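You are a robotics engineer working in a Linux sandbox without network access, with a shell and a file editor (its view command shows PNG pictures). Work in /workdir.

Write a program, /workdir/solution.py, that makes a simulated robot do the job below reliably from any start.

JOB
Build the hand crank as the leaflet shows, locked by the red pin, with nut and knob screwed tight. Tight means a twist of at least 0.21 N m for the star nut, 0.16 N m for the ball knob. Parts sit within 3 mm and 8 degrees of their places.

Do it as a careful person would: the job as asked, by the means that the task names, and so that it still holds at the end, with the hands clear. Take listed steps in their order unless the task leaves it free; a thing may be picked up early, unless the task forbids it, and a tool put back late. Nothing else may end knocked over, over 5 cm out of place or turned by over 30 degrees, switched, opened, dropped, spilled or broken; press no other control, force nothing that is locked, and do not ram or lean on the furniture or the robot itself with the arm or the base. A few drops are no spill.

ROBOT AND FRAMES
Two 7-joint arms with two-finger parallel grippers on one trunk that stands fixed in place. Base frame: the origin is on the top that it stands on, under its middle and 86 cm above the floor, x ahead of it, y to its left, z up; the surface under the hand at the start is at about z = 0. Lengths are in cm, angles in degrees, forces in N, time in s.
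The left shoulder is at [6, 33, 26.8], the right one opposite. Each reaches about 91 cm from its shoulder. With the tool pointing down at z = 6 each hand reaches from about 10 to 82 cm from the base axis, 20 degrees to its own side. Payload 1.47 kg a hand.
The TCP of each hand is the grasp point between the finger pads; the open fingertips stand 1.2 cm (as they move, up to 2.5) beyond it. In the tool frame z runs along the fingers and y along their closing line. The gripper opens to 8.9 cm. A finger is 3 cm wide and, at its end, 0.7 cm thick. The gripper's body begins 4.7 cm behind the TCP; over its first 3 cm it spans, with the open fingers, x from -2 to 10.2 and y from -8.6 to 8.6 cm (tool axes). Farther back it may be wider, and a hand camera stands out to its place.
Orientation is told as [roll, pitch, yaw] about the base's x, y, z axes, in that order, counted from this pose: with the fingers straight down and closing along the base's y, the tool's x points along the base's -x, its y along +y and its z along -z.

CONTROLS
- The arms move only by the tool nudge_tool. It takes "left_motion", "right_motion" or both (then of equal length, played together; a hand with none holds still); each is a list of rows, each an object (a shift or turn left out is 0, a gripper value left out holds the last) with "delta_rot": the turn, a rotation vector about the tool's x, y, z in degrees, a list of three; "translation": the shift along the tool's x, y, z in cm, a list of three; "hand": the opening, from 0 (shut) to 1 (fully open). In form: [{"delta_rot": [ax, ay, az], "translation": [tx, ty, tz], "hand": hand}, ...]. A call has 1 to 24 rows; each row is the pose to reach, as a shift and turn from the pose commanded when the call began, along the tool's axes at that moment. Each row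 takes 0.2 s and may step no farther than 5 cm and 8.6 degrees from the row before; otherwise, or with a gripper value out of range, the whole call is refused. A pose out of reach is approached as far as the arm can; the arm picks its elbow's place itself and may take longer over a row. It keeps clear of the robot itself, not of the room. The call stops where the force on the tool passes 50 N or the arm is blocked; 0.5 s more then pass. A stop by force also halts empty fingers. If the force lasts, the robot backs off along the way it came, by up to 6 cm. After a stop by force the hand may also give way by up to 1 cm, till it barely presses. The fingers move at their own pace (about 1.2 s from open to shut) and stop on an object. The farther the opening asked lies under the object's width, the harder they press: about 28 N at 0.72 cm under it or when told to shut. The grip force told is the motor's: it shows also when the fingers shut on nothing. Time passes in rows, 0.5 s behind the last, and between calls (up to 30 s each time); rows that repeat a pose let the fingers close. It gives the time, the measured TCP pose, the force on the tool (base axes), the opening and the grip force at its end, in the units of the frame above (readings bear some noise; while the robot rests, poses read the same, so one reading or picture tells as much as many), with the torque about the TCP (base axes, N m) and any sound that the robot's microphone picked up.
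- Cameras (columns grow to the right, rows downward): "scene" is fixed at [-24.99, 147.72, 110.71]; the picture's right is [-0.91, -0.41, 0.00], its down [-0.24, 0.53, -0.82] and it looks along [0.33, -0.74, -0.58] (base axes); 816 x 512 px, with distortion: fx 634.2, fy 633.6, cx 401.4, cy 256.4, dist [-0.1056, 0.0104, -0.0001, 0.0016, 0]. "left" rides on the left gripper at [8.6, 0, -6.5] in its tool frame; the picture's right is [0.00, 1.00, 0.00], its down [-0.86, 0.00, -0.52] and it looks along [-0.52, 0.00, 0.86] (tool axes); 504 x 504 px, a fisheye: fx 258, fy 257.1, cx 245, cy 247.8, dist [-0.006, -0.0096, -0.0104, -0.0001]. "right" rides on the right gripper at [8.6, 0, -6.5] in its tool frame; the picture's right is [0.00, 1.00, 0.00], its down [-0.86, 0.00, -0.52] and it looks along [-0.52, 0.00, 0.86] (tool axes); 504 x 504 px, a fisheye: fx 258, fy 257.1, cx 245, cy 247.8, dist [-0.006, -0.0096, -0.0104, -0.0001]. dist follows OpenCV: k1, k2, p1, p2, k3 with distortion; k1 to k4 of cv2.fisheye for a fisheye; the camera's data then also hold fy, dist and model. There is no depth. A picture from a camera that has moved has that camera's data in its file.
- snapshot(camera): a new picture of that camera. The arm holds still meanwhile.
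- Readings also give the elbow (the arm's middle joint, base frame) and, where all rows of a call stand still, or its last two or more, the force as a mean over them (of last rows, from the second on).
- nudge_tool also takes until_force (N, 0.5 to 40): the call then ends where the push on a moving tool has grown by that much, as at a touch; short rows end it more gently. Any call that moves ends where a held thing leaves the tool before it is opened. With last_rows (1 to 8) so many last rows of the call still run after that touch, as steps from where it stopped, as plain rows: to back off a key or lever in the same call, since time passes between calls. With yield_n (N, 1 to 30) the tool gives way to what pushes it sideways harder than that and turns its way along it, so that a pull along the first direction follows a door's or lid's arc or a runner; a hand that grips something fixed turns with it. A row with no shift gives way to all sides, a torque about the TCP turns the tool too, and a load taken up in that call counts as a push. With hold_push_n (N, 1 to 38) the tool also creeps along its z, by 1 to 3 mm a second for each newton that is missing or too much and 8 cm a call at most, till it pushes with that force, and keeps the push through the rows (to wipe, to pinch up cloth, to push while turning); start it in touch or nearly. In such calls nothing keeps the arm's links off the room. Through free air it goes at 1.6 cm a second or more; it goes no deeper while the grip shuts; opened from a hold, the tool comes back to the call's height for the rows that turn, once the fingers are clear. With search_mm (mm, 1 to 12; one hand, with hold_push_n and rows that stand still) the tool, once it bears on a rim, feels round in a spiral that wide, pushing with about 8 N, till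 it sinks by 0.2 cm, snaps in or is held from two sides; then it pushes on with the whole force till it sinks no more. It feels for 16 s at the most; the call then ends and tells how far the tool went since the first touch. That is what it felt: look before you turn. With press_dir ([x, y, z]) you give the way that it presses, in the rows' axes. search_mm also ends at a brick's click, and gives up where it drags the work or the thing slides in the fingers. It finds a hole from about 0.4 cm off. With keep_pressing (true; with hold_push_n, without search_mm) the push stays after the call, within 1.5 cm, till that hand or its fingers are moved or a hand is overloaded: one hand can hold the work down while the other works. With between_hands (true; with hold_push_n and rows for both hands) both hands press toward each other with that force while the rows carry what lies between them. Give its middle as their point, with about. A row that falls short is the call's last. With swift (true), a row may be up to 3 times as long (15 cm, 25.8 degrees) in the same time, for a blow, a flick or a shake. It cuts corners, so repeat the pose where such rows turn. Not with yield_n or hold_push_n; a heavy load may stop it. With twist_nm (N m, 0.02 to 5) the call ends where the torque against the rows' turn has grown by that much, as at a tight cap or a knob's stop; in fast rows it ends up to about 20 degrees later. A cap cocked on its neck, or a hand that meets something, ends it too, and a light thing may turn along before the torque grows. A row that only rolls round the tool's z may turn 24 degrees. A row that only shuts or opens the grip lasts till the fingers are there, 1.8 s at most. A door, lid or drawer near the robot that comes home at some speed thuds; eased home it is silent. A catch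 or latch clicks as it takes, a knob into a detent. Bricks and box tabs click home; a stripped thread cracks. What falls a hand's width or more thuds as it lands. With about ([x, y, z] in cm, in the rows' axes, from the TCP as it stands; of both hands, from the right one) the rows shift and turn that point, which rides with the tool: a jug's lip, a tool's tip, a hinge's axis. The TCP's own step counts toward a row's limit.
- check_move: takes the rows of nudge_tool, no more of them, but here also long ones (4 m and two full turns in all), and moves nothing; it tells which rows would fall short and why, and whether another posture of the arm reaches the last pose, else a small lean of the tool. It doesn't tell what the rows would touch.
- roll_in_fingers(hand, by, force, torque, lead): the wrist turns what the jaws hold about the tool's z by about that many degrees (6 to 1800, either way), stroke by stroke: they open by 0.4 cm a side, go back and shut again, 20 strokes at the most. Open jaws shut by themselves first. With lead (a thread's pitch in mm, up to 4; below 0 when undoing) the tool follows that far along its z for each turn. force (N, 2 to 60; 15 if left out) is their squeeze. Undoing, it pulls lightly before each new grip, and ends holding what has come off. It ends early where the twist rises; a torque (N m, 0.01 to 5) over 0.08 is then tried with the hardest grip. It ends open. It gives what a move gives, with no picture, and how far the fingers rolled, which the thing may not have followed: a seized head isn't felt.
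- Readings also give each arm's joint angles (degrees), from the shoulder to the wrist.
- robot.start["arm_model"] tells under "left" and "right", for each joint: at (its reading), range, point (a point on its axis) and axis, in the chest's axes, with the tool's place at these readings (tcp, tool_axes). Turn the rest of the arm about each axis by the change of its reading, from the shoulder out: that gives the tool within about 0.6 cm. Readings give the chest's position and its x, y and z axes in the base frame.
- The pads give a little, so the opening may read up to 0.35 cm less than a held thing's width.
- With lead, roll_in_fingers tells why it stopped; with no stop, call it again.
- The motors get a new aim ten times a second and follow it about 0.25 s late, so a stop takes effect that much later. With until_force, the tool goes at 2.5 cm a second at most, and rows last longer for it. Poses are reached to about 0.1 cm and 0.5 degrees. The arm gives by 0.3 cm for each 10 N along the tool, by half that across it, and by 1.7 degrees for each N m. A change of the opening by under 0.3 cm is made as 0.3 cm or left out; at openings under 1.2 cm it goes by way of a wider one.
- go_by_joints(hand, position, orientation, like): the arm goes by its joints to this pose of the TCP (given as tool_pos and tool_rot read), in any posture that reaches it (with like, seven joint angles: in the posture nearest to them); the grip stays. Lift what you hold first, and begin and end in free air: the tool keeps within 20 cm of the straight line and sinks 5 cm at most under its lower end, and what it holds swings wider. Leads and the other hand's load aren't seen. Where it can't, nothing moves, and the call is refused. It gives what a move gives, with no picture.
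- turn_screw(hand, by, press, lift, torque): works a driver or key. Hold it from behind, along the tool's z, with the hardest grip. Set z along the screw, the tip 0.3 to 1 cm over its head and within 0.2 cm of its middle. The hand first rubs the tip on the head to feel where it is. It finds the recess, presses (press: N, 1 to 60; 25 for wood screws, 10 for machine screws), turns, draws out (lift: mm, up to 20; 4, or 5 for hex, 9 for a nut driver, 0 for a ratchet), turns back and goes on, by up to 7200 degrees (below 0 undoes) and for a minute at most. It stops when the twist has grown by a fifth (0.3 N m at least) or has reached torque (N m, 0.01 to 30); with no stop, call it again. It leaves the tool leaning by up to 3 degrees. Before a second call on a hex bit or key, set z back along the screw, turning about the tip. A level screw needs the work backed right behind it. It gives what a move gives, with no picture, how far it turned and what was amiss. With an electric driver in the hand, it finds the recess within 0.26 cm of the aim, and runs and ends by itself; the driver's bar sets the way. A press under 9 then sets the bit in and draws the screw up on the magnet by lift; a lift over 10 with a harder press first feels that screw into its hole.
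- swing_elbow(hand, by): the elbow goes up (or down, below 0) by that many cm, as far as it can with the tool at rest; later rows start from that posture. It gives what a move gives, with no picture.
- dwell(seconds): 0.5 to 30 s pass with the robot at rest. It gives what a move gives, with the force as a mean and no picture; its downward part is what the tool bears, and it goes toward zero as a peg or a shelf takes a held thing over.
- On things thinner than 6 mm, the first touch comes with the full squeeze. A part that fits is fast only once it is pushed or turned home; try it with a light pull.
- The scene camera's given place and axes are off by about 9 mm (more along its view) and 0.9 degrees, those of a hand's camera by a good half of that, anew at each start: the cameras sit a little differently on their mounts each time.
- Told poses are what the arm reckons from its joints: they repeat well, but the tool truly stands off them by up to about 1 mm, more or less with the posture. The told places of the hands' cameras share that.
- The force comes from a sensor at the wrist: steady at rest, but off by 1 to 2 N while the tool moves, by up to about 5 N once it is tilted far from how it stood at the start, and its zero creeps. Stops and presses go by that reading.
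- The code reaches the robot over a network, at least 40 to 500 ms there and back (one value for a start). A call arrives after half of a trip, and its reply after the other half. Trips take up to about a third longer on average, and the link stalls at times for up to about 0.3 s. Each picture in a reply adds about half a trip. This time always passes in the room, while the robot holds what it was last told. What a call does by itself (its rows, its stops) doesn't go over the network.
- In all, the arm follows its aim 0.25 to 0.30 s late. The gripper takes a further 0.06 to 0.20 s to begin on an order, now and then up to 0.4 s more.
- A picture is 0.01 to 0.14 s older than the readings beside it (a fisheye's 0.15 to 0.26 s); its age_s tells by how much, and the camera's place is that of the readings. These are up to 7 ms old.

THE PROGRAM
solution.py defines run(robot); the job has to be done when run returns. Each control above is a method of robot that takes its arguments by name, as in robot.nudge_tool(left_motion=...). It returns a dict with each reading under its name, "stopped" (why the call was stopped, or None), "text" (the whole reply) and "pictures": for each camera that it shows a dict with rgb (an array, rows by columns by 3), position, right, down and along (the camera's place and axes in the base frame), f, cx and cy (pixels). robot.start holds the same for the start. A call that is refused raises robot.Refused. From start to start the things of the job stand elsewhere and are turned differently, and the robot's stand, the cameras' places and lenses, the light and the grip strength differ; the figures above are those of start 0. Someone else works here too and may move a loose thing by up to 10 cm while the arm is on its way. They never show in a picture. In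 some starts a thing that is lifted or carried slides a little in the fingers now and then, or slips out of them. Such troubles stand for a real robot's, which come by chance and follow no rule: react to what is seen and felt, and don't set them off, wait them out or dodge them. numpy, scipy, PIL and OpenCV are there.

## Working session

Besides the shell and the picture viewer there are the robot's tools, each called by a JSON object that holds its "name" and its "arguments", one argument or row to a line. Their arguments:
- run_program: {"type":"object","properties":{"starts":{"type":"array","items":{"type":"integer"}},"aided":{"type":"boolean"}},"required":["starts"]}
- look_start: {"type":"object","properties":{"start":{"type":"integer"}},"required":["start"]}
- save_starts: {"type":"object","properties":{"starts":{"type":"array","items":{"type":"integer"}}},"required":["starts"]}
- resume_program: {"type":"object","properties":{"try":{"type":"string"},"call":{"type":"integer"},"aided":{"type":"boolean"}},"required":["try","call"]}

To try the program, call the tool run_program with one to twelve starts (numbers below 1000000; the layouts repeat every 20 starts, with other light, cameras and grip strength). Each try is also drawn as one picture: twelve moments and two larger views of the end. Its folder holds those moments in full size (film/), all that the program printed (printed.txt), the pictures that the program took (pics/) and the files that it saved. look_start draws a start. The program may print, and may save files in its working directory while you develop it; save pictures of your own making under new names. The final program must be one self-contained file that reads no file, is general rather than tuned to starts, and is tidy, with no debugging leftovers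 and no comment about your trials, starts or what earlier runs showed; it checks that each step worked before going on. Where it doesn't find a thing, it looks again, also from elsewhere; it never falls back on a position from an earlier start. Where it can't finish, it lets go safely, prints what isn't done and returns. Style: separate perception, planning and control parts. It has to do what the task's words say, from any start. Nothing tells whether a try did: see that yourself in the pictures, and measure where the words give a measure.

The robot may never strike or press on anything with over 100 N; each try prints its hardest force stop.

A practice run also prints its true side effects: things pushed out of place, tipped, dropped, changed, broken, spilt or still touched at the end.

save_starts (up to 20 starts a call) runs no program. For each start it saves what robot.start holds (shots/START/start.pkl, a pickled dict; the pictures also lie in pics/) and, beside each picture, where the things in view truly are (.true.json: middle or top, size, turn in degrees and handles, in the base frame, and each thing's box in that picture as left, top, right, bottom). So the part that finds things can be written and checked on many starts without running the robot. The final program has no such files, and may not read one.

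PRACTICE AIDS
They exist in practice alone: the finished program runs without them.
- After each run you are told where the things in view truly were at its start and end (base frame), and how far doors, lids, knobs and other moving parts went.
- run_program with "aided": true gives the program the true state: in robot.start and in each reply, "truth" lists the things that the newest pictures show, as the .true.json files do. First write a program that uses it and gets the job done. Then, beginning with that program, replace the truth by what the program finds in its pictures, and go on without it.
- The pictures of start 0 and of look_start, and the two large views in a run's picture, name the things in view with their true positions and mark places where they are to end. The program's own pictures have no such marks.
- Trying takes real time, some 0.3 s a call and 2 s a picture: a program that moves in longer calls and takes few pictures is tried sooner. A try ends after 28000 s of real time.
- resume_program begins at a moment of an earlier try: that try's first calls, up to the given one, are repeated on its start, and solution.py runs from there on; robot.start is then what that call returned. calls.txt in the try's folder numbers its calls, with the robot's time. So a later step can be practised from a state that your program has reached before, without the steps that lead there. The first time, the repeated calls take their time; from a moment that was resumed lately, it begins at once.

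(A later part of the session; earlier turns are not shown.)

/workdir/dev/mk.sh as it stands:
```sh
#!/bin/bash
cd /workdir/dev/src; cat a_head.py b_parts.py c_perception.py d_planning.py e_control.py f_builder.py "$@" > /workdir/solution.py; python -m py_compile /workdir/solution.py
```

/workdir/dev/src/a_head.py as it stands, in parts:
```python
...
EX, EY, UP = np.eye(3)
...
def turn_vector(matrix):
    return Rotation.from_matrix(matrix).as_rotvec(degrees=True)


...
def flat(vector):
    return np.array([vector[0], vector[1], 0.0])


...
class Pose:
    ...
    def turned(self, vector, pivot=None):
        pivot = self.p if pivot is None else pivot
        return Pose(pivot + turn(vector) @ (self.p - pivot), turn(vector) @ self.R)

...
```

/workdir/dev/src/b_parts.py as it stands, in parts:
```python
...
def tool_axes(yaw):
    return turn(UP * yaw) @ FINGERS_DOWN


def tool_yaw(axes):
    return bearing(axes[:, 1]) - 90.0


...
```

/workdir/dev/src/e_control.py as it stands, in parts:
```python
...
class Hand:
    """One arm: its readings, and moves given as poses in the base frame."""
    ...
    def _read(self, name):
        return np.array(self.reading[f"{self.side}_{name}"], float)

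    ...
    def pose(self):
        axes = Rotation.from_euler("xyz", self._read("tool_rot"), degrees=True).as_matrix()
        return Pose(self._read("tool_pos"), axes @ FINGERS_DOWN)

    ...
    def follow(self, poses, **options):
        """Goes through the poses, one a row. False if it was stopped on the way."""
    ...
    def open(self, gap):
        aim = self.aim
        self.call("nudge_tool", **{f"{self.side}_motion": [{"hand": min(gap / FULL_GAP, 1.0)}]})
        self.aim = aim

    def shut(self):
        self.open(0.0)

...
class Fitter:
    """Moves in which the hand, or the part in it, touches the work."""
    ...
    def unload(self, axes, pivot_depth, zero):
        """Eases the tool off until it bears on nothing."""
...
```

```bash
cd /workdir; grep -v "_find\|in_hand\|confirm.*True" runs/031_start9/dbg.txt | cut -c1-170 | tail -n +10; grep -n -i "force" runs/031_start2/calls.txt | grep -iv until | head; ls -la --time-style=full-iso runs/031_start2 runs/031_start9 | cut -c30-
```

```text
 189 lower True 0.11 [0.03 0.02] [ 0.5 -0.4 -0.5] 
 199 inspect brass bushing True 0.78/0.78 (array([-0.07, -0.04,  0.06]), '[31.35 31.02  8.98] t0.0 y-90.1') 
 199 ===== sprocket pic 18
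 199 transfer sprocket lean 0 grasp [33.36 43.96  7.9 ] y-90 l0 release y-90 l0 checks 2 
 235 check_hold [31.37 30.9  16.35] t0.4 y-0.2 2.41 
 267 find_hole [0.23 0.03 3.9 ] 
 287 find_hole [ 0.2  -0.01  3.59] 
 288 lower True 3.59 [ 0.15 -0.02] [ 0.1  0.5 -1.8] 
 308 push [31.32 30.95 14.35] [-0.7  -1.08 25.93] home 11.42 
 315 push [31.31 30.92 14.01] [-0.26  1.38 24.74] home 11.42 
 323 push [31.3  30.92 13.67] [ 0.75 -1.01 26.92] home 11.42 
 332 push [31.24 31.   13.31] [-1.2   0.48 32.24] home 11.42 
 351 push [31.19 31.01 11.42] [ 0.14  0.17 34.88] home 11.42 
 354 press 0.01 
 363 inspect sprocket True 0.64/0.64 (array([ 0.02, -0.07,  0.06]), '[31.27 30.95  8.94] t0.0 y-89.8') 
 363 ===== crank arm pic 23
 363 transfer crank arm lean 0 grasp [36.86 12.94  5.8 ] y-90 l0 release y-90 l0 checks 2 
 378 confirm crank arm False 0.00/0.10 [36.87  7.14  4.55] t0.0 y-89.9 
 378 TROUBLE it is no longer where it was [36.89 12.91  8.91] 5.99 
 380 ===== crank arm pic 24
 413 transfer crank arm lean 0 grasp [30.51 13.72  5.8 ] y-85 l0 release y-90 l0 checks 2 
 450 check_hold [31.29 25.12 15.77] t0.4 y-89.9 4.4 
 467 lower True 0.05 [0.02 0.05] [-0.3 -0.3  0.7] 
 476 inspect crank arm True 0.91/0.91 (array([-0.01, -0.01,  0.05]), '[31.36 25.13  9.92] t3.1 y-89.6') 
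 476 ===== steel washer pic 37
 476 transfer steel washer lean 7 grasp [21.  35.2  6.6] y-120 l7 release y-90 l7 checks 2 
 507 check_hold [31.26 30.78 14.53] t0.5 y30.3 3.0 
 520 lower True 0.07 [-0.05 -0.01] [-0.2  0.   1.1] 
 531 track_arm True [31.34 25.09  9.94] t2.9 y-89.6 
 531 inspect steel washer True 0.88/0.88 (array([ 0.02, -0.  , -0.  ]), '[31.33 30.9  10.97] t0.0 y-89.6') 
 531 ===== star nut pic 42
 531 transfer star nut lean 0 grasp [21.37 16.92  6.16] y-90 l0 release y-90 l0 checks 2 
 568 check_hold [31.4  30.94 15.26] t0.1 y30.3 3.11 
 584 find_hole [-0.01 -0.11  0.79] 
 585 lower True 0.79 [ 0.01 -0.1 ] [ 0.1 -0.7  1.1] 
 759 screw_down 6.07 None 
 765 tighten 0.34 3.03 
 778 track_arm True [31.42 25.25 10.03] t2.3 y-88.9 
 778 inspect star nut True 0.92/0.92 (array([0.03, 0.01, 0.05]), '[31.31 31.01 11.98] t0.0 y-47.2') 
 778 ===== red pin pic 47
 778 transfer red pin lean 0 grasp [26.34  1.39 11.42] y-90 l0 release y-90 l0 checks 2 
 809 check_hold [31.4  24.47 14.92] t2.3 y0.2 1.78 
 809 track_arm True [31.42 25.25 10.07] t2.3 y-88.8 
 828 lower True -0.09 [-0.02  0.  ] [-0.4 -0.5  1.1] 
 837 track_arm True [31.42 25.2  10.01] t2.8 y-88.9 
 837 inspect red pin True 0.96/0.96 (array([-0.12,  0.03,  0.01]), '[31.46 24.62  8.19] t0.0 y-89.6') 
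 837 ===== ball knob pic 52
 837 transfer ball knob lean 0 grasp [23.37  8.9   6.71] y-90 l0 release y-89 l3 checks 2 
 875 check_hold [31.6  18.26 14.57] t3.0 y1.3 3.77 
 875 track_arm True [31.38 25.17 10.02] t3.0 y-88.9 
 885 lower True 0.74 [ 0.07 -0.01] [ 0.2 -1.5  0.4] 
1051 screw_down 5.92 None 
1056 tighten 0.28 3.77 
1071 track_arm True [31.47 25.22 10.04] t2.9 y-89.3 
1071 inspect ball knob True 0.97/0.97 (array([ 0.09, -0.06, -0.25]), '[31.5  18.35 11.47] t2.9 y-89.4') 
1078 track_arm True [31.46 25.22 10.  ] t3.1 y-89.3 
1078 inspect red pin True 0.96/0.96 (array([-0.08, -0.07, -0.11]), '[31.39 24.6   8.06] t0.0 y-89.8') 


4096 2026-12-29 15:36:26.993162427 +0000 .
4096 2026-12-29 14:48:51.805042000 +0000 ..
2951 1970-01-01 00:00:00.000000000 +0000 calls.txt
1849 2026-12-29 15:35:51.213160918 +0000 dbg.txt
4096 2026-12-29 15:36:26.909162424 +0000 film
9803 1970-01-01 00:00:00.000000000 +0000 film.png
2904 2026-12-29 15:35:55.074931311 +0000 log.pkl
4096 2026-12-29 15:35:55.052695905 +0000 pics
 105 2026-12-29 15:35:55.069161081 +0000 printed.txt
0507 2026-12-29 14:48:51.704521740 +0000 solution.py



4096 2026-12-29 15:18:58.933118222 +0000 .
4096 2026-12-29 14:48:51.805042000 +0000 ..
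2975 1970-01-01 00:00:00.000000000 +0000 calls.txt
6575 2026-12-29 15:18:29.445116978 +0000 dbg.txt
4096 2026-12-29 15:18:58.885118220 +0000 film
1046 1970-01-01 00:00:00.000000000 +0000 film.png
4547 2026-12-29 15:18:33.794910050 +0000 log.pkl
4096 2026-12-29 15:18:33.772479074 +0000 pics
  86 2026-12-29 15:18:33.789117161 +0000 printed.txt
0507 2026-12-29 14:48:51.814290259 +0000 solution.py
```

```bash
cd /workdir; grep "push\|lower\|find_hole\|press\|====" runs/031_start2/dbg.txt | cut -c1-150 | sed -n 1,45p; grep -h pushed runs/028_start[239]/printed.txt runs/027_start7/printed.txt| cut -c1-80; sed -n '95,100p' runs/031_start2/calls.txt | cut -c1-250
```

```text
  60 ===== bronze washer pic 8
 127 lower True 0.02 [0.05 0.01] [-0.3 -0.2  0.4] 
 137 ===== brass bushing pic 13
 194 lower True -0.02 [ 0.01 -0.01] [-0.2 -0.2  0.4] 
 203 ===== sprocket pic 18
 270 find_hole [-0.01 -0.    3.07] 
 272 lower True 3.06 [-0.01 -0.01] [ 0.7  0.  -2.4] 
 296 push [36.09 36.12 13.43] [ 0.4   1.24 25.25] home 11.39 
 304 push [36.1  36.13 13.25] [ 0.69  0.65 24.9 ] home 11.39 
 311 push [36.17 36.22 13.24] [-0.8  -0.39 29.99] home 11.39 
 319 push [36.19 36.19 13.25] [ 0.37  0.45 33.82] home 11.39 
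 326 push [36.22 36.19 13.25] [-3.98 -0.15 40.83] home 11.39 
 334 push [36.21 36.19 13.25] [ 1.87  0.61 40.66] home 11.39 
 337 press 1.86 
 346 ===== sprocket pic 23
 369 lower True 1.83 [-0.18  0.14] [-0.7  0.1  0. ] 
 383 push [36.28 36.13 13.25] [-0.29 -0.12 24.08] home 11.39 
 391 push [36.3  36.14 13.24] [-1.13 -0.59 29.91] home 11.39 
 405 push [36.23 36.13 13.23] [-1.64 -0.41 30.27] home 11.39 
 422 push [36.25 36.09 13.24] [-3.16  0.3  38.99] home 11.39 
 430 push [36.26 36.12 13.24] [ 1.76  0.74 40.62] home 11.39 
 433 press 1.88 
 442 ===== sprocket pic 26
 465 lower True 1.87 [-0.07  0.14] [-1.4 -0.1  0.4] 
 479 push [36.32 36.08 13.31] [-1.31  1.13 24.05] home 11.39 
 486 push [36.33 36.07 13.29] [ 2.08  1.26 28.36] home 11.39 
 494 push [36.3  36.03 13.27] [ 0.13 -0.48 32.79] home 11.39 
 513 push [36.08 36.03 11.39] [ 0.63 -0.59 36.99] home 11.39 
 516 press 0.03 
 526 ===== crank arm pic 29
 578 lower True 0.06 [-0.06 -0.02] [-0.2  0.   0.5] 
 587 ===== steel washer pic 34
 637 lower True 0.01 [0.01 0.  ] [-0.8 -0.1  0.7] 
 648 ===== star nut pic 39
 696 lower True 0.78 [ 0.03 -0.06] [ 0.9 -0.5  1.2] 
 889 ===== red pin pic 44
 943 lower True -0.02 [0.05 0.02] [-0.5  0.   0.7] 
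 953 ===== ball knob pic 49
 969 ===== ball knob pic 50
1047 lower True 0.80 [0.05 0.02] [-0.5  0.   1. ] 
1236 ===== ball knob pic 63
1260 lower True -0.32 [0.17 0.02] [-0.7 -0.1  1.5] 
1288 ===== ball knob pic 66
1312 lower True -0.41 [ 0.23 -0.04] [-1.   0.   1.1] 
1340 ===== ball knob pic 69
   pushed [36.25 35.96 10.66] [ 0.72 -1.8  18.46] home 11.5
   pushed [36.19 35.95 13.26] [-1.87 -0.81 26.78] home 11.39
   pushed [36.16 35.96 11.37] [-0.72 -3.41 27.12] home 11.39
   pushed [36.18 26.1  13.28] [-0.56 -1.26 25.41] home 11.39
   pushed [36.25 26.1  13.28] [ 1.12 -0.55 24.48] home 11.39
   pushed [36.21 26.13 13.27] [-0.4  -1.06 26.14] home 11.39
   pushed [36.23 26.11 13.29] [-0.25 -0.47 26.04] home 11.39
   pushed [36.16 26.1  11.41] [ 0.76  1.09 23.09] home 11.39
   pushed [36.12 26.13 10.82] [-0.05 -2.19 22.07] home 11.47
   pushed [31.34 30.78 14.76] [-0.82  0.57 24.36] home 11.39
   pushed [31.36 30.82 14.6 ] [ 0.6  -1.57 25.26] home 11.39
   pushed [31.2  30.84 13.73] [ 0.38  0.49 24.25] home 11.39
   pushed [31.19 30.91 13.31] [-0.56  0.73 22.91] home 11.39
   pushed [31.15 30.93 11.42] [ 1.44 -2.2  24.96] home 11.39
   pushed [31.11 31.88 13.4 ] [-0.11 -2.62 22.97] home 13.08
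   pushed [31.12 31.95 13.41] [-0.13  0.52 26.23] home 13.08
   pushed [31.12 32.02 13.38] [ 1.65 -0.92 25.62] home 13.08
   pushed [31.16 32.06 13.39] [-0.12  0.67 26.5 ] home 13.08
   pushed [31.19 32.05 13.39] [-0.35  0.29 27.01] home 13.08
   pushed [31.17 32.04 13.39] [-0.1   0.77 26.79] home 13.08
   pushed [31.13 32.05 13.39] [ 0.62  1.85 24.36] home 13.08
   pushed [31.13 32.04 13.39] [ 0.51  1.38 24.62] home 13.08
   pushed [31.14 32.04 13.39] [ 0.59  1.47 24.53] home 13.08
   pushed [31.26 26.03 13.68] [ 0.1   0.55 24.7 ] home 11.39
   pushed [31.25 26.09 13.36] [-0.52 -1.6  24.21] home 11.39
   pushed [31.19 26.03 11.38] [-0.09 -1.75 25.42] home 11.39
95 142.8 s nudge_tool
96 146.5 s nudge_tool
97 147.3 s nudge_tool
98 148.1 s nudge_tool
99 149.0 s nudge_tool
100 149.8 s nudge_tool
```

```bash
cd /workdir; awk '$2>=268 && $2<=306' runs/031_start2/calls.txt | tr '\n' ';' | cut -c1-1200; cat > dev/src/x_exp.py <<'E'


np.set_printoptions(precision=2, suppress=True, linewidth=170)
def mkhand(robot):
    robot.start.setdefault('arm_model', {'left': {'point': [[6, 33, 0]]}})
    return Hand(robot, 'left')
def run(robot):
    h = mkhand(robot); f = Fitter(h); R = h.pose.R.copy(); R0 = tool_axes(tool_yaw(R))
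    def say(t): print(t, h.pose.p, h.force, h._read('wrist_torque'), 'tilt', flat(turn_vector(h.pose.R @ R0.T))[:2], round(tool_yaw(h.pose.R), 1), h.reading['stopped'] or ''); return h.pose.p[2] < 12.9
    say('start')
    f.unload(R0, 3.0, np.zeros(3)); say('unloaded')
    for push in (15, 28):
        for a in (20, -40, 20):
            s = h.aim
            h.follow([s.turned(UP * a * k / 10) for k in range(1, 11)] + [s.turned(UP * a)] * 2, hold_push_n=push)
            if say('twist %d %d' % (push, a)): return
        f.unload(R0, 3.0, np.zeros(3)); say('unloaded')
    h.open(2.9)
    f.push(R0, 3.0, np.zeros(3), 11.0, 40)
    if say('open push'): return
    f.unload(R0, 3.0, np.zeros(3)); h.shut(); say('unloaded')
    h.follow([h.aim] * 2, hold_push_n=25, search_mm=2)
    if say('search'): return
E
dev/mk.sh x_exp.py
```

```text
186 269.5 s nudge_tool;187 270.9 s nudge_tool;188 272.1 s nudge_tool;189 273.6 s nudge_tool;190 274.4 s nudge_tool;191 275.2 s nudge_tool;192 277.0 s nudge_tool;193 278.3 s nudge_tool;194 279.7 s nudge_tool;195 281.2 s nudge_tool;196 282.6 s nudge_tool;197 284.0 s nudge_tool;198 285.5 s nudge_tool;199 286.9 s nudge_tool;200 288.3 s nudge_tool;201 289.7 s nudge_tool;202 291.1 s nudge_tool;203 292.5 s nudge_tool;204 294.0 s nudge_tool;205 295.4 s nudge_tool;206 296.8 s nudge_tool;207 301.4 s nudge_tool;208 302.9 s nudge_tool;209 304.3 s nudge_tool;
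```

```bash
cd /workdir; ls; ls dev dev/src runs | head -100; cat dev/mk.sh; wc -l dev/src/*
```

```text
__pycache__
dev
mont.py
pics
runs
shots
solution.py
start0
v
dev:
ba.py
c7.npy
cal_027_start7.pkl
cal_028_start0.pkl
cal_028_start2.pkl
cal_028_start3.pkl
cal_028_start9.pkl
e1.py
e2.py
e3.py
e4.py
e5.py
e6.py
e7.py
lib0.py
lib1.py
meas.py
mk.sh
pl.py
rl.py
src
t1.py
t2.py
t3.py
t4.py
t5.py
t6.py
t7.py
t8.py
vw.py

dev/src:
a_head.py
b_parts.py
c_perception.py
d_planning.py
e_control.py
f_builder.py
x_aided.py
x_debug.py
x_exp.py
x_probe.py

runs:
002_start1
003_start7
004_start1
005_start1
006_start1
007_start1
008_start1
009_start1
010_start1
011_start1
012_start1
013_start1
014_start1
015_start1
016_start1
017_start1
018_start1
019_start1
020_start1
021_start1
022_start1
023_start1
024_start1
025_start1
026_start1
027_start7
028_start0
028_start2
028_start3
028_start9
029_start7
030_start9
031_start2
031_start9
#!/bin/bash
cd /workdir/dev/src; cat a_head.py b_parts.py c_perception.py d_planning.py e_control.py f_builder.py "$@" > /workdir/solution.py; python -m py_compile /workdir/solution.py
  106 dev/src/a_head.py
  281 dev/src/b_parts.py
  455 dev/src/c_perception.py
  205 dev/src/d_planning.py
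  217 dev/src/e_control.py
  334 dev/src/f_builder.py
  131 dev/src/x_aided.py
   76 dev/src/x_debug.py
   23 dev/src/x_exp.py
   18 dev/src/x_probe.py
 1846 total
```

```bash
cd /workdir/dev/src; cat a_head.py b_parts.py
```

```text
"""Builds the hand crank on its mount with the left arm.

Lengths are in cm, angles in degrees, forces in N and torques in N m.
"""
import functools
import itertools
import math
from dataclasses import dataclass

import cv2
import numpy as np
from scipy.optimize import least_squares
from scipy.spatial.transform import Rotation


class Trouble(Exception):
    """A step did not work; the message says how."""


class Slipped(Trouble):
    """The held part left the fingers."""


# =============================================================================
# Geometry
# =============================================================================

EX, EY, UP = np.eye(3)


def turn(vector):
    """The rotation matrix of a rotation vector in degrees."""
    return Rotation.from_rotvec(np.asarray(vector, float), degrees=True).as_matrix()


def turn_vector(matrix):
    return Rotation.from_matrix(matrix).as_rotvec(degrees=True)


def unit(vectors):
    vectors = np.asarray(vectors, float)
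    return vectors / (np.linalg.norm(vectors, axis=-1, keepdims=True) + 1e-12)


def flat(vector):
    return np.array([vector[0], vector[1], 0.0])


def bearing(vector):
    return math.degrees(math.atan2(vector[1], vector[0]))


def wrap(angle, period=360.0):
    return (angle + period / 2) % period - period / 2


def angle_between(a, b):
    return math.degrees(math.acos(np.clip(unit(a) @ unit(b), -1, 1)))


def align(a, b):
    """The smallest rotation that takes direction a to direction b."""
    return turn(unit(np.cross(a, b)) * angle_between(a, b))


class Pose:
    """A place p with axes R (as columns)."""

    def __init__(self, p=(0, 0, 0), R=np.eye(3)):
        self.p, self.R = np.array(p, float), np.array(R, float)

    @staticmethod
    def upright(p, yaw=0.0):
        return Pose(p, turn(UP * yaw))

    def __matmul__(self, other):
        return Pose(self.p + self.R @ other.p, self.R @ other.R)

    def inverse(self):
        return Pose(-self.R.T @ self.p, self.R.T)

    def at(self, points):
        return np.asarray(points, float) @ self.R.T + self.p

    def shifted(self, offset):
        return Pose(self.p + offset, self.R)

    def at_height(self, z):
        return Pose([self.p[0], self.p[1], z], self.R)

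    def turned(self, vector, pivot=None):
        pivot = self.p if pivot is None else pivot
        return Pose(pivot + turn(vector) @ (self.p - pivot), turn(vector) @ self.R)

    @property
    def axis(self):
        return self.R[:, 2]

    @property
    def yaw(self):
        return bearing(self.R[:, 0])

    @property
    def tilt(self):
        return angle_between(self.axis, UP)


# =============================================================================
# The kit. A part's frame lies at the middle of its foot, with z up its bore.
# The x axis of the mount points from the spindle to the red hole, and that of
# the crank arm from the hub to the stud.
# =============================================================================

BOARD_THICKNESS = 3.3
BOARD_CORNERS = (-25.0, -15.5), (35.0, 11.5)            # in the mount's frame
BAR_TOP, SHOULDER_TOP, SPINDLE_TOP = 3.3, 7.65, 9.6     # over the mount's foot
PIN_RADIUS, STUD_RADIUS = 6.5, 12.5                     # from the spindle
SPROCKET_SHOULDER, ARM_TOP, STUD_TOP = 1.9, 1.2, 2.5    # over the part's foot
SHANK = 5.15
THREAD_PITCH = 0.125

BORE, MAIN, METAL, DARK = range(4)                      # what a layer of a solid is made of


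def rosette(radii, count, x=0.0):
    """An outline that runs through the radii count times round."""
    radii = np.tile(radii, count)
    angles = np.linspace(0, 2 * np.pi, len(radii), endpoint=False)
    return np.stack([x + radii * np.cos(angles), radii * np.sin(angles)], 1)


def disc(radius, x=0.0):
    return rosette([radius], 72, x)


def oblong(first, last, width, corner=0.05):
    rim = disc(corner)
    return rim + np.where(rim >= 0, [last - corner, width / 2 - corner], [first + corner, corner - width / 2])


class Solid:
    """A shape built of upright layers (outline, bottom, top, stuff) and at most one ball (height, radius).

    It is kept as voxels, as samples of its sharp edges and as samples of its curved walls.
    """

    CELL, SPACING, PROBE, BEVEL = 0.06, 0.12, 0.11, 0.03

    def __init__(self, *layers, ball=None):
        body = layers + tuple(self._slices(*ball) if ball else ())
        corners = np.vstack([np.c_[outline, np.full(len(outline), z)] for outline, *zs, _ in body for z in zs])
        self.low = corners.min(0) - 0.3
        self.cells = np.zeros(((corners.max(0) + 0.3 - self.low) / self.CELL).astype(int), np.uint8)
        for outline, bottom, top, stuff in body:
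            mask = np.zeros(self.cells.shape[:2], np.uint8)
            cv2.fillPoly(mask, [np.int32(((outline - self.low[:2]) / self.CELL - 0.5)[:, ::-1] * 16)], 1, shift=4)
            first, last = np.round((np.array([bottom, top]) - self.low[2]) / self.CELL).astype(int)
            self.cells[mask > 0, first:last] = stuff
        levels = sorted({z for _, *zs, _ in layers for z in zs})
        self.edges = np.vstack([self._edges(layer, z) for layer in layers for z in levels
                                if layer[1] <= z <= layer[2]])
        walls = [self._wall(layer) for layer in layers] + ([self._dome(*ball)] if ball else [])
        self.walls = np.vstack([wall[np.abs(wall[:, 1]).max(1) < 1 - 1e-9] for wall in walls])
        self.cores = {stuff: (np.random.default_rng(0).choice(np.argwhere(self.cells == stuff), 60) + 0.5)
                      * self.CELL + self.low for stuff in {layer[3] for layer in layers} - {BORE}}
        self.bulk = {stuff: math.sqrt((self.cells == stuff).sum()) for stuff in self.cores}
        self.centre = (np.argwhere(self.cells == MAIN).mean(0) + 0.5) * self.CELL + self.low
        tops = np.argwhere((self.cells[::6, ::6, :-1] != BORE) & (self.cells[::6, ::6, 1:] == BORE))
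        outside = np.vstack([rows[:, 0] for rows in [self.edges] + walls]
                            + [(tops * [6, 6, 1] + [0.5, 0.5, 1]) * self.CELL + self.low])
        self.skin = outside[np.unique(np.round(outside / 0.4), axis=0, return_index=True)[1]]
        self.reach = np.linalg.norm(self.skin - self.centre, axis=1).max()

    def stuff(self, points):
        index = np.clip(((points - self.low) / self.CELL).astype(int), 0, np.array(self.cells.shape) - 1)
        return self.cells[index[..., 0], index[..., 1], index[..., 2]]

    def _slices(self, height, radius):
        for z in np.arange(self.CELL / 2 - radius, radius, self.CELL):
            yield disc(math.sqrt(radius ** 2 - z ** 2)), height + z - self.CELL / 2, height + z + self.CELL / 2, MAIN

    def _trace(self, layer, z, spacing):
        """Evenly spaced points of a layer's outline, with their tangents and outward normals."""
        loop = np.vstack([layer[0], layer[0][:1]])
        run = np.r_[0, np.cumsum(np.linalg.norm(np.diff(loop, axis=0), axis=1))]
        count = max(int(run[-1] / spacing), 60)
        marks = (np.arange(count) + 0.3) * run[-1] / count
        points, ahead, behind = (np.stack([np.interp(marks + lead, run, column, period=run[-1]) for column in loop.T]
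                                          + [np.full(len(marks), z)], 1) for lead in (0, 0.04, -0.04))
        tangents = unit(ahead - behind)
        return points, tangents, np.cross(tangents, UP) * (-1 if layer[3] == BORE else 1)

    def _edges(self, layer, z):
        """Rows of (point, tangent, way out) where the solid has a convex edge or changes its colour."""
        points, tangents, normals = self._trace(layer, z, self.SPACING)
        ways = np.array([side * normals + lift * UP for side in (-1, 1) for lift in (-1, 1)])
        around = self.stuff(points + ways * self.PROBE)
        filled = (around != BORE).sum(0)
        mixed = around.max(0) != np.where(around == BORE, 255, around).min(0)
        keep = ((filled == 1) & (around[:2].max(0) != BORE)) | (mixed & (filled > 1) & (filled < 4))
        out = unit((ways * (around == BORE)[..., None]).sum(0))
        return np.stack([points - out * self.BEVEL * (filled == 1)[:, None], tangents, out], 1)[keep]

    def _wall(self, layer):
        """Rows of (point, normal) on the open sides of a layer."""
        points, _, normals = self._trace(layer, 0.0, self.SPACING * 0.8)
        heights = np.arange(layer[1] + 0.1, layer[2] - 0.05, self.SPACING * 1.5)
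        points, normals = np.vstack([points + UP * z for z in heights]), np.tile(normals, (len(heights), 1))
        keep = ((self.stuff(points + normals * self.PROBE) == BORE)
                & (self.stuff(points - normals * self.PROBE) != BORE))
        return np.stack([points, normals], 1)[keep]

    def _dome(self, height, radius):
        index = np.arange(1500)
        z, angle = 1 - (index + 0.5) / 750, index * 2.39996
        normals = np.stack([np.sqrt(1 - z * z) * np.cos(angle), np.sqrt(1 - z * z) * np.sin(angle), z], 1)
        points = UP * height + normals * radius
        return np.stack([points, normals], 1)[self.stuff(points + normals * self.PROBE) == BORE]

    def contours(self, eye):
        """Rows of (point, tangent, way out) of the edges and outlines that an eye may see."""
        points, normals = self.walls[:, 0], self.walls[:, 1]
        sight = unit(points - eye)
        limb = np.abs((sight * normals).sum(1)) < 0.06
        limbs = np.stack([points, unit(np.cross(normals, sight)), normals], 1)[limb]
        back = unit(eye - self.edges[:, 0])
        facing = np.maximum((back * self.edges[:, 2])[:, :2].sum(1), back[:, 2] * self.edges[:, 2, 2]) > -0.03
        edges = self.edges[facing]
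        edges[:, 2, 2] = np.copysign(edges[:, 2, 2], back[facing, 2])
        return np.vstack([edges, limbs])


def tube(outer, inner, height):
    return Solid((disc(outer), 0, height, MAIN), (disc(inner), 0, height, BORE))


def peg(radius, top):
    """The stepped peg on which a washer lies."""
    return Solid((disc(0.95), -0.8, 0, MAIN), (disc(radius), 0, top, MAIN))


@dataclass(frozen=True, eq=False)
class Part:
    name: str
    solid: Solid
    colour: str
    spots: tuple            # (x, z) at which a patch of that colour may be centred
    patch: float            # radius of such a patch
    width: float = 0.0      # between the fingers
    grip: float = 0.0       # height at which it is gripped
    depth: float = 0.0      # how far the fingertips reach past that
    period: float = 0.0     # it looks and grips the same after this turn; 0 if it is round
    fallen: tuple = ()      # (roll, pitch) at which it may lie after a fall
    stand: Solid = None     # what holds it on the board at first, in its own frame
    raised: float = 0.0     # how far that holds it over the board
    seat: float = 0.0       # its height over the mount's foot when it sits on the spindle
    entry: float = 0.0      # how far over its seat it first meets the work
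    rim: float = 0.0        # how far over its seat lies the last rim on which it may land
    slack: float = 0.3      # a touch this far over its seat counts as arrived
    pressed: bool = False   # it may have to be pressed home
    thread: float = 0.0     # how far over its seat its thread takes
    twist: float = 0.0      # torque that it is screwed to


MOUNT = Part(
    "mount",
    Solid((oblong(-3.5, 13.5, 7.0, 0.6), 0, 0.8, METAL), (oblong(-3.0, 13.0, 2.5), 0.8, BAR_TOP, DARK),
          (disc(0.6), BAR_TOP, SHOULDER_TOP, METAL), (disc(0.4), SHOULDER_TOP, SPINDLE_TOP, METAL),
          (disc(0.85, PIN_RADIUS), BAR_TOP - 0.3, BAR_TOP, MAIN), (disc(0.35, PIN_RADIUS), 1.2, BAR_TOP, BORE)),
    "red", ((PIN_RADIUS, BAR_TOP),), 0.85, period=360.0,
    stand=Solid((oblong(-4.6, 14.6, 9.2), 0, 0.6, MAIN), (oblong(-3.7, 13.7, 7.4), 0, 0.6, BORE)))
BRONZE = Part(
    "bronze washer", tube(1.7, 0.63, 0.4), "bronze", ((0, 0.3),), 1.7,
    width=3.4, grip=0.2, depth=0.4, fallen=((0, 20),), stand=peg(0.5, 0.4), raised=0.8,
    seat=3.3, entry=6.3, rim=4.35)
BUSHING = Part(
    "brass bushing", tube(0.9, 0.6, 3.8), "brass", ((0, 1.9),), 1.2,
    width=1.8, grip=2.7, depth=0.7, fallen=((0, 90),), seat=3.7, entry=5.9, rim=3.95, pressed=True)
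SPROCKET = Part(
    "sprocket",
    Solid((disc(1.8), 0, SPROCKET_SHOULDER, MAIN),
          (rosette([2.05, 2.06, 2.08, 2.13, 2.2, 2.35] + [2.72] * 9 + [2.35, 2.2, 2.13, 2.08, 2.06], 12),
           0.85, 1.15, MAIN),
          (oblong(-1.2, 1.2, 2.4, 0.1), SPROCKET_SHOULDER, 3.7, MAIN), (disc(0.9), 0, 3.7, BORE)),
    "grey", ((0, 1.5),), 2.3, width=2.4, grip=2.8, depth=0.7, period=90.0, fallen=((0, 47), (0, 120), (0, 180)),
    seat=3.7, entry=5.9, rim=3.85, pressed=True)
ARM = Part(
    "crank arm",
    Solid((oblong(0, STUD_RADIUS, 1.9), 0, ARM_TOP, MAIN), (disc(2.18), 0, 1.75, MAIN),
          (disc(1.3, STUD_RADIUS), 0, ARM_TOP, MAIN), (disc(0.4, STUD_RADIUS), ARM_TOP, STUD_TOP, METAL),
          (oblong(-1.23, 1.23, 2.46), 0, 1.75, BORE), (disc(0.325, PIN_RADIUS), 0, ARM_TOP, BORE)),
    "blue", tuple((x, 0.8) for x in np.arange(-1.5, 13, 1.5)), 1.2,
    width=4.4, grip=0.9, depth=0.75, period=360.0, fallen=((0, -15), (0, 15), (90, 4), (-90, 4), (180, -3)),
    seat=5.6, entry=4.0, rim=1.85, pressed=True)
STEEL = Part(
    "steel washer", tube(1.5, 0.625, 0.3), "grey", ((0, 0.2),), 1.5,
    width=3.0, grip=0.15, depth=0.2, fallen=((0, 20),), stand=peg(0.5, 0.4), raised=0.8,
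    seat=7.5, entry=2.1, rim=0.15, slack=0.08)
NUT = Part(
    "star nut",
    Solid((disc(0.9), 0, 0.6, MAIN), (rosette([1.7, 1.66, 1.5, 1.38, 1.33, 1.38, 1.5, 1.66], 6), 0.6, 1.6, MAIN),
          (disc(0.42), 0, 1.6, BORE)),
    "orange", ((0, 1.1),), 1.5, width=3.12, grip=1.1, depth=0.7, period=60.0, fallen=((0, 42), (0, 90), (0, 180)),
    seat=7.8, entry=1.8, rim=1.2, thread=0.7, twist=0.34)
PIN = Part(
    "red pin", Solid((disc(0.3), 0, SHANK, METAL), (disc(0.88), SHANK, 6.75, MAIN)), "red", ((0, 6.0),), 0.95,
    width=1.8, grip=6.0, depth=0.6, fallen=((0, 85), (0, 180)),
    stand=Solid((oblong(-1.1, 1.1, 2.2), -0.2, 4.8, MAIN), (disc(0.4), 0, 4.8, BORE)), raised=0.2,
    entry=SHANK, rim=1.9, pressed=True)
KNOB = Part(
    "ball knob", Solid((disc(1.1), 0, 1.0, MAIN), (disc(0.42), 0, 0.4, BORE), ball=(2.25, 1.9)),
    "black", ((0, 2.25),), 1.9, width=3.8, grip=2.25, depth=1.25, fallen=((0, 64), (0, 110)),
    entry=1.3, rim=1.1, thread=0.75, twist=0.27)

LEAFLET_ORDER = (BRONZE, BUSHING, SPROCKET, ARM, STEEL, NUT, PIN, KNOB)


def seat_pose(part, poses):
    """Where a part is to sit, given the poses of the mount and of the parts that are on it."""
    mount = poses[MOUNT]
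    if part is KNOB:
        return poses[ARM] @ Pose([STUD_RADIUS, 0, ARM_TOP])
    if part is PIN:
        return Pose(poses[ARM].at([PIN_RADIUS, 0, ARM_TOP]) - UP * SHANK, mount.R)
    boss = wrap(poses[SPROCKET].yaw - mount.yaw, SPROCKET.period) if part is ARM else 0.0
    return mount @ Pose.upright(UP * part.seat, boss)


def floor_under(points, mount):
    """The height of the board, or beside it of the bench, under the points."""
    on_board = box_distance(mount.inverse().at(points)[..., :2], *BOARD_CORNERS) < 0
    return np.where(on_board, mount.p[2], mount.p[2] - BOARD_THICKNESS)


def room_behind(points, mount):
    """How far the points stay before the leaflet, which leans behind the board, and the cabinet over it."""
    _, back, height = mount.inverse().at(points).T
    return np.where(height < 28, 13.0 + 0.5 * height, 16.5) - back


# The gripper, in the tool's frame.

FULL_GAP = 8.9
FINGERS_DOWN = np.diag([-1.0, 1.0, -1.0])
WRIST = np.array([0.0, 0.0, -28.0])
BODY_CORNERS = np.array([[x, y * side, z] for side in (-1, 1) for x, y, z in (
    (-3.7, 6, -4.7), (3.7, 6, -4.7), (-2, 8.6, -4.7), (10.4, 2.5, -4.7), (10.4, 2.5, -12),
    (-5, 5, -17), (5, 5, -17), (-6, 6, -34), (6, 6, -34))])


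def tool_axes(yaw):
    return turn(UP * yaw) @ FINGERS_DOWN


def tool_yaw(axes):
    return bearing(axes[:, 1]) - 90.0


def finger_length(gap):
    """How far the fingertips stand beyond the TCP at this opening."""
    return math.sqrt(5.5 ** 2 - (gap / 2 - 0.9) ** 2) - 3.0


def finger_corners(gap):
    return np.array([[x, side * (gap / 2 + y), finger_length(gap)]
                     for x in (-0.9, 0.9) for side in (-1, 1) for y in (0, 0.7)])


def box_distance(points, low, high):
    beyond = np.maximum(np.subtract(low, points), np.subtract(points, high))
    return np.linalg.norm(np.maximum(beyond, 0), axis=-1) + np.minimum(beyond.max(-1), 0)


def finger_distance(points, gap):
    """How far points lie from the fingers, which grow wider and thicker towards the palm."""
    x, y, back = np.abs(points[..., 0]), np.abs(points[..., 1]) - gap / 2, finger_length(gap) - points[..., 2]
    half_width, thickness = np.clip(0.9 + 0.25 * back, 0.9, 1.7), np.clip(0.3 + 0.55 * back, 0.7, 4.4)
    beyond = np.stack([x - half_width, np.maximum(-y, (y - thickness) * 0.88), np.maximum(-back, back - 11)], -1)
    return np.linalg.norm(np.maximum(beyond, 0), axis=-1) + np.minimum(beyond.max(-1), 0)


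def palm_distance(points):
    return box_distance(points, [-3.7, -6.0, -30.0], [3.7, 6.0, -4.7])


def camera_distance(points):
    return box_distance(points, [0.0, -2.5, -12.0], [10.4, 2.5, -4.7])
```

```bash
cd /workdir/dev/src; cat e_control.py x_exp.py
```

```text
# =============================================================================
# Control
# =============================================================================

class Hand:
    """One arm: its readings, and moves given as poses in the base frame."""

    def __init__(self, robot, side):
        self.robot, self.side, self.reading = robot, side, robot.start
        self.shoulder = np.array(robot.start["arm_model"][side]["point"][0]) + robot.start["chest position"]
        self.aim = self.pose

    def _read(self, name):
        return np.array(self.reading[f"{self.side}_{name}"], float)

    @property
    def pose(self):
        axes = Rotation.from_euler("xyz", self._read("tool_rot"), degrees=True).as_matrix()
        return Pose(self._read("tool_pos"), axes @ FINGERS_DOWN)

    @property
    def force(self):
        steady = f"{self.side}_mean force" in self.reading
        return self._read("mean force" if steady else "contact_force")

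    @property
    def twist(self):
        """The torque against a clockwise turn about the tool's z."""
        return -float(self._read("wrist_torque") @ self.pose.axis)

    @property
    def gap(self):
        return float(self._read("finger_gap"))

    @property
    def wrist(self):
        return float(self._read("joint angles")[6])

    @property
    def outward(self):
        return unit(flat(self.aim.p - self.shoulder))

    def call(self, control, **arguments):
        """Runs a control of the robot that leaves the tool where it ends."""
        self.reading = getattr(self.robot, control)(**arguments)
        self.aim = self.pose
        if "left the tool" in (self.reading["stopped"] or ""):
            raise Slipped("it slipped out of the fingers")
        return self.reading

    def _rows(self, poses):
        steps = [self.aim.inverse() @ pose for pose in poses]
        return [{"translation": step.p.tolist(), "delta_rot": turn_vector(step.R).tolist()} for step in steps]

    def follow(self, poses, **options):
        """Goes through the poses, one a row. False if it was stopped on the way."""
        for first in range(0, len(poses), 20):
            batch = poses[first:first + 20]
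            reply = self.call("nudge_tool", **{f"{self.side}_motion": self._rows(batch)}, **options)
            if reply["stopped"] or "hold_push_n" in options:
                return not reply["stopped"]
            if "out of reach" in reply["text"]:
                raise Trouble("the arm fell short of a pose")
            self.aim = batch[-1]
        return True

    def line(self, goal, step):
        return route(self.aim, self.wrist, [goal], self.shoulder, step, 8.0)

    def move(self, goal, step=4.0):
        if not self.follow(self.line(goal, step)):
            raise Trouble(f"the hand was stopped on its way: {self.reading['stopped']}")

    def settle(self, goal, step=4.0):
        """A move through free air, repeated until little is left of its error."""
        self.move(goal, step)
        for _ in range(3):
            self.aim = self.pose
            if (np.linalg.norm(self.aim.p - goal.p) < 0.04
                    and np.linalg.norm(turn_vector(self.aim.R.T @ goal.R)) < 0.35):
                return
            self.move(goal)

    def feel(self, goal, step=0.1, force=3.0):
        """Creeps towards the goal. True if it touched something first."""
        poses = self.line(goal, step)
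        return not self.follow(poses + poses[-1:] * 2, until_force=force)

    def nudge(self, offset=(0, 0, 0), rotation=(0, 0, 0), pivot=None):
        """A small step from the aim, then a rest for steady readings."""
        poses = [self.aim.turned(np.multiply(rotation, s), pivot).shifted(np.multiply(offset, s))
                 for s in (0.5, 1, 1, 1)]
        return self.follow(poses)

    def reaches(self, goals):
        """Whether the arm could go through these poses."""
        rows = self._rows(route(self.aim, self.wrist, goals, self.shoulder, 100.0, 60.0))
        try:
            return "short" not in self.robot.check_move(**{f"{self.side}_motion": rows})["text"]
        except self.robot.Refused:
            return False

    def open(self, gap):
        aim = self.aim
        self.call("nudge_tool", **{f"{self.side}_motion": [{"hand": min(gap / FULL_GAP, 1.0)}]})
        self.aim = aim

    def shut(self):
        self.open(0.0)

    def picture(self):
        """The hand camera's picture; the hand first rests for as long as the picture lags."""
        self.follow([self.aim] * 2)
        return self.robot.snapshot(camera=self.side)["pictures"][self.side]


class Fitter:
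    """Moves in which the hand, or the part in it, touches the work."""

    def __init__(self, hand):
        self.hand = hand

    def _relief(self, force):
        """The sideways step that takes a sideways force off the tool."""
        return flat(force) * 0.04

    def _righting(self, axes):
        """The turn that takes most of a tilt away from the given axes out of the tool."""
        return flat(turn_vector(axes @ self.hand.pose.R.T)) * 0.7

    def find_hole(self, hold, goal, reach=3.0):
        """Feels round for the hole from its rim, then stands the part straight again."""
        hand = self.hand
        down = (hand.aim.R.T @ -goal.axis).tolist()
        hand.follow([hand.aim] * 2, hold_push_n=4, search_mm=reach, press_dir=down)
        part = hand.aim @ hold
        hand.nudge(rotation=turn_vector(goal.R @ part.R.T), pivot=part.p)

    def push(self, axes, pivot_depth, zero, floor, most):
        """Pushes straight down in short steps until the tool sinks no more or is at the floor.

        The arm gives outward as it pushes, so each step also goes a little inward.
        """
        hand, stalls = self.hand, 0
        for _ in range(45):
            force, before = hand.force - zero, hand.pose.p
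            if stalls >= 2 or before[2] < floor:
                return
            depth = min(0.2, (most - force[2]) * 0.04)
            hand.nudge(self._relief(force) - (UP + 0.4 * hand.outward) * depth,
                       self._righting(axes), before - UP * pivot_depth)
            stuck = before[2] - hand.pose.p[2] < 0.04 and (hand.force - zero)[2] > most - 7
            stalls = stalls + 1 if stuck else 0

    def wobble(self, angle, pivot_depth):
        """Rocks the pressed part round its axis, to work it past a catch."""
        start = self.hand.aim
        pivot = self.hand.pose.p - UP * pivot_depth
        poses = []
        for row in range(18):
            size, phase = angle * min(1, (row + 1) / 3, (17 - row) / 3), row * math.pi / 4
            poses.append(start.turned([size * math.cos(phase), size * math.sin(phase), 0], pivot))
        self.hand.follow(poses + [start] * 2)

    def unload(self, axes, pivot_depth, zero):
        """Eases the tool off until it bears on nothing."""
        hand = self.hand
        for _ in range(7):
            force = hand.force - zero
            if np.linalg.norm(force) < 2.0:
                break
            outward = hand.outward
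            hand.nudge(force * 0.05 + (UP * (force @ outward) + outward * force[2]) * 0.03,
                       self._righting(axes), hand.pose.p - UP * pivot_depth)
        hand.aim = hand.pose

    def press_home(self, axes, pivot_depth, zero, home):
        """Presses a tight part down until the tool is at the height home, or sinks no more."""
        hand, stalls = self.hand, 0
        for _ in range(16):
            before = hand.pose.p[2]
            self.push(axes, pivot_depth, zero, home - 0.6, 26.0 + 4 * stalls)
            stalls = 0 if hand.pose.p[2] < before - 0.2 else stalls + 1
            if hand.pose.p[2] < home + 0.2 or stalls > 4:
                break
            self.wobble(3.0 + 0.6 * stalls, pivot_depth)
        self.unload(axes, pivot_depth, zero)

    def screw_down(self, part, start):
        """Turns the gripped part from the tool pose start until it is tight; gives the turns made."""
        hand, turns = self.hand, 0.0
        while turns < 14:
            reply = hand.call("roll_in_fingers", hand=hand.side, by=720, force=15,
                              torque=part.twist, lead=THREAD_PITCH * 10)
            turns += reply["fingers rolled"] / 360
            place = start.p + start.axis * THREAD_PITCH * min(turns, 7)
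            hand.settle(Pose(place, align(hand.pose.axis, start.axis) @ hand.pose.R))
            if reply["stopped"] or "stopped" in reply["text"]:
                break
        return turns

    def tighten(self, part):
        """Grips the part and twists it in small steps; gives the torque that it held."""
        hand = self.hand
        rest = hand.twist
        hand.shut()
        if abs(hand.gap - part.width) > 0.5:
            return 0.0
        turned = 0.0
        while turned < 25 and hand.twist - rest < part.twist:
            hand.nudge(rotation=hand.aim.axis * 1.0)
            turned += 1.0
        held = hand.twist - rest
        hand.nudge(rotation=hand.aim.axis * -1.0)
        return held



np.set_printoptions(precision=2, suppress=True, linewidth=170)
def mkhand(robot):
    robot.start.setdefault('arm_model', {'left': {'point': [[6, 33, 0]]}})
    return Hand(robot, 'left')
def run(robot):
    h = mkhand(robot); f = Fitter(h); R = h.pose.R.copy(); R0 = tool_axes(tool_yaw(R))
    def say(t): print(t, h.pose.p, h.force, h._read('wrist_torque'), 'tilt', flat(turn_vector(h.pose.R @ R0.T))[:2], round(tool_yaw(h.pose.R), 1), h.reading['stopped'] or ''); return h.pose.p[2] < 12.9
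    say('start')
    f.unload(R0, 3.0, np.zeros(3)); say('unloaded')
    for push in (15, 28):
        for a in (20, -40, 20):
            s = h.aim
            h.follow([s.turned(UP * a * k / 10) for k in range(1, 11)] + [s.turned(UP * a)] * 2, hold_push_n=push)
            if say('twist %d %d' % (push, a)): return
        f.unload(R0, 3.0, np.zeros(3)); say('unloaded')
    h.open(2.9)
    f.push(R0, 3.0, np.zeros(3), 11.0, 40)
    if say('open push'): return
    f.unload(R0, 3.0, np.zeros(3)); h.shut(); say('unloaded')
    h.follow([h.aim] * 2, hold_push_n=25, search_mm=2)
    if say('search'): return
```

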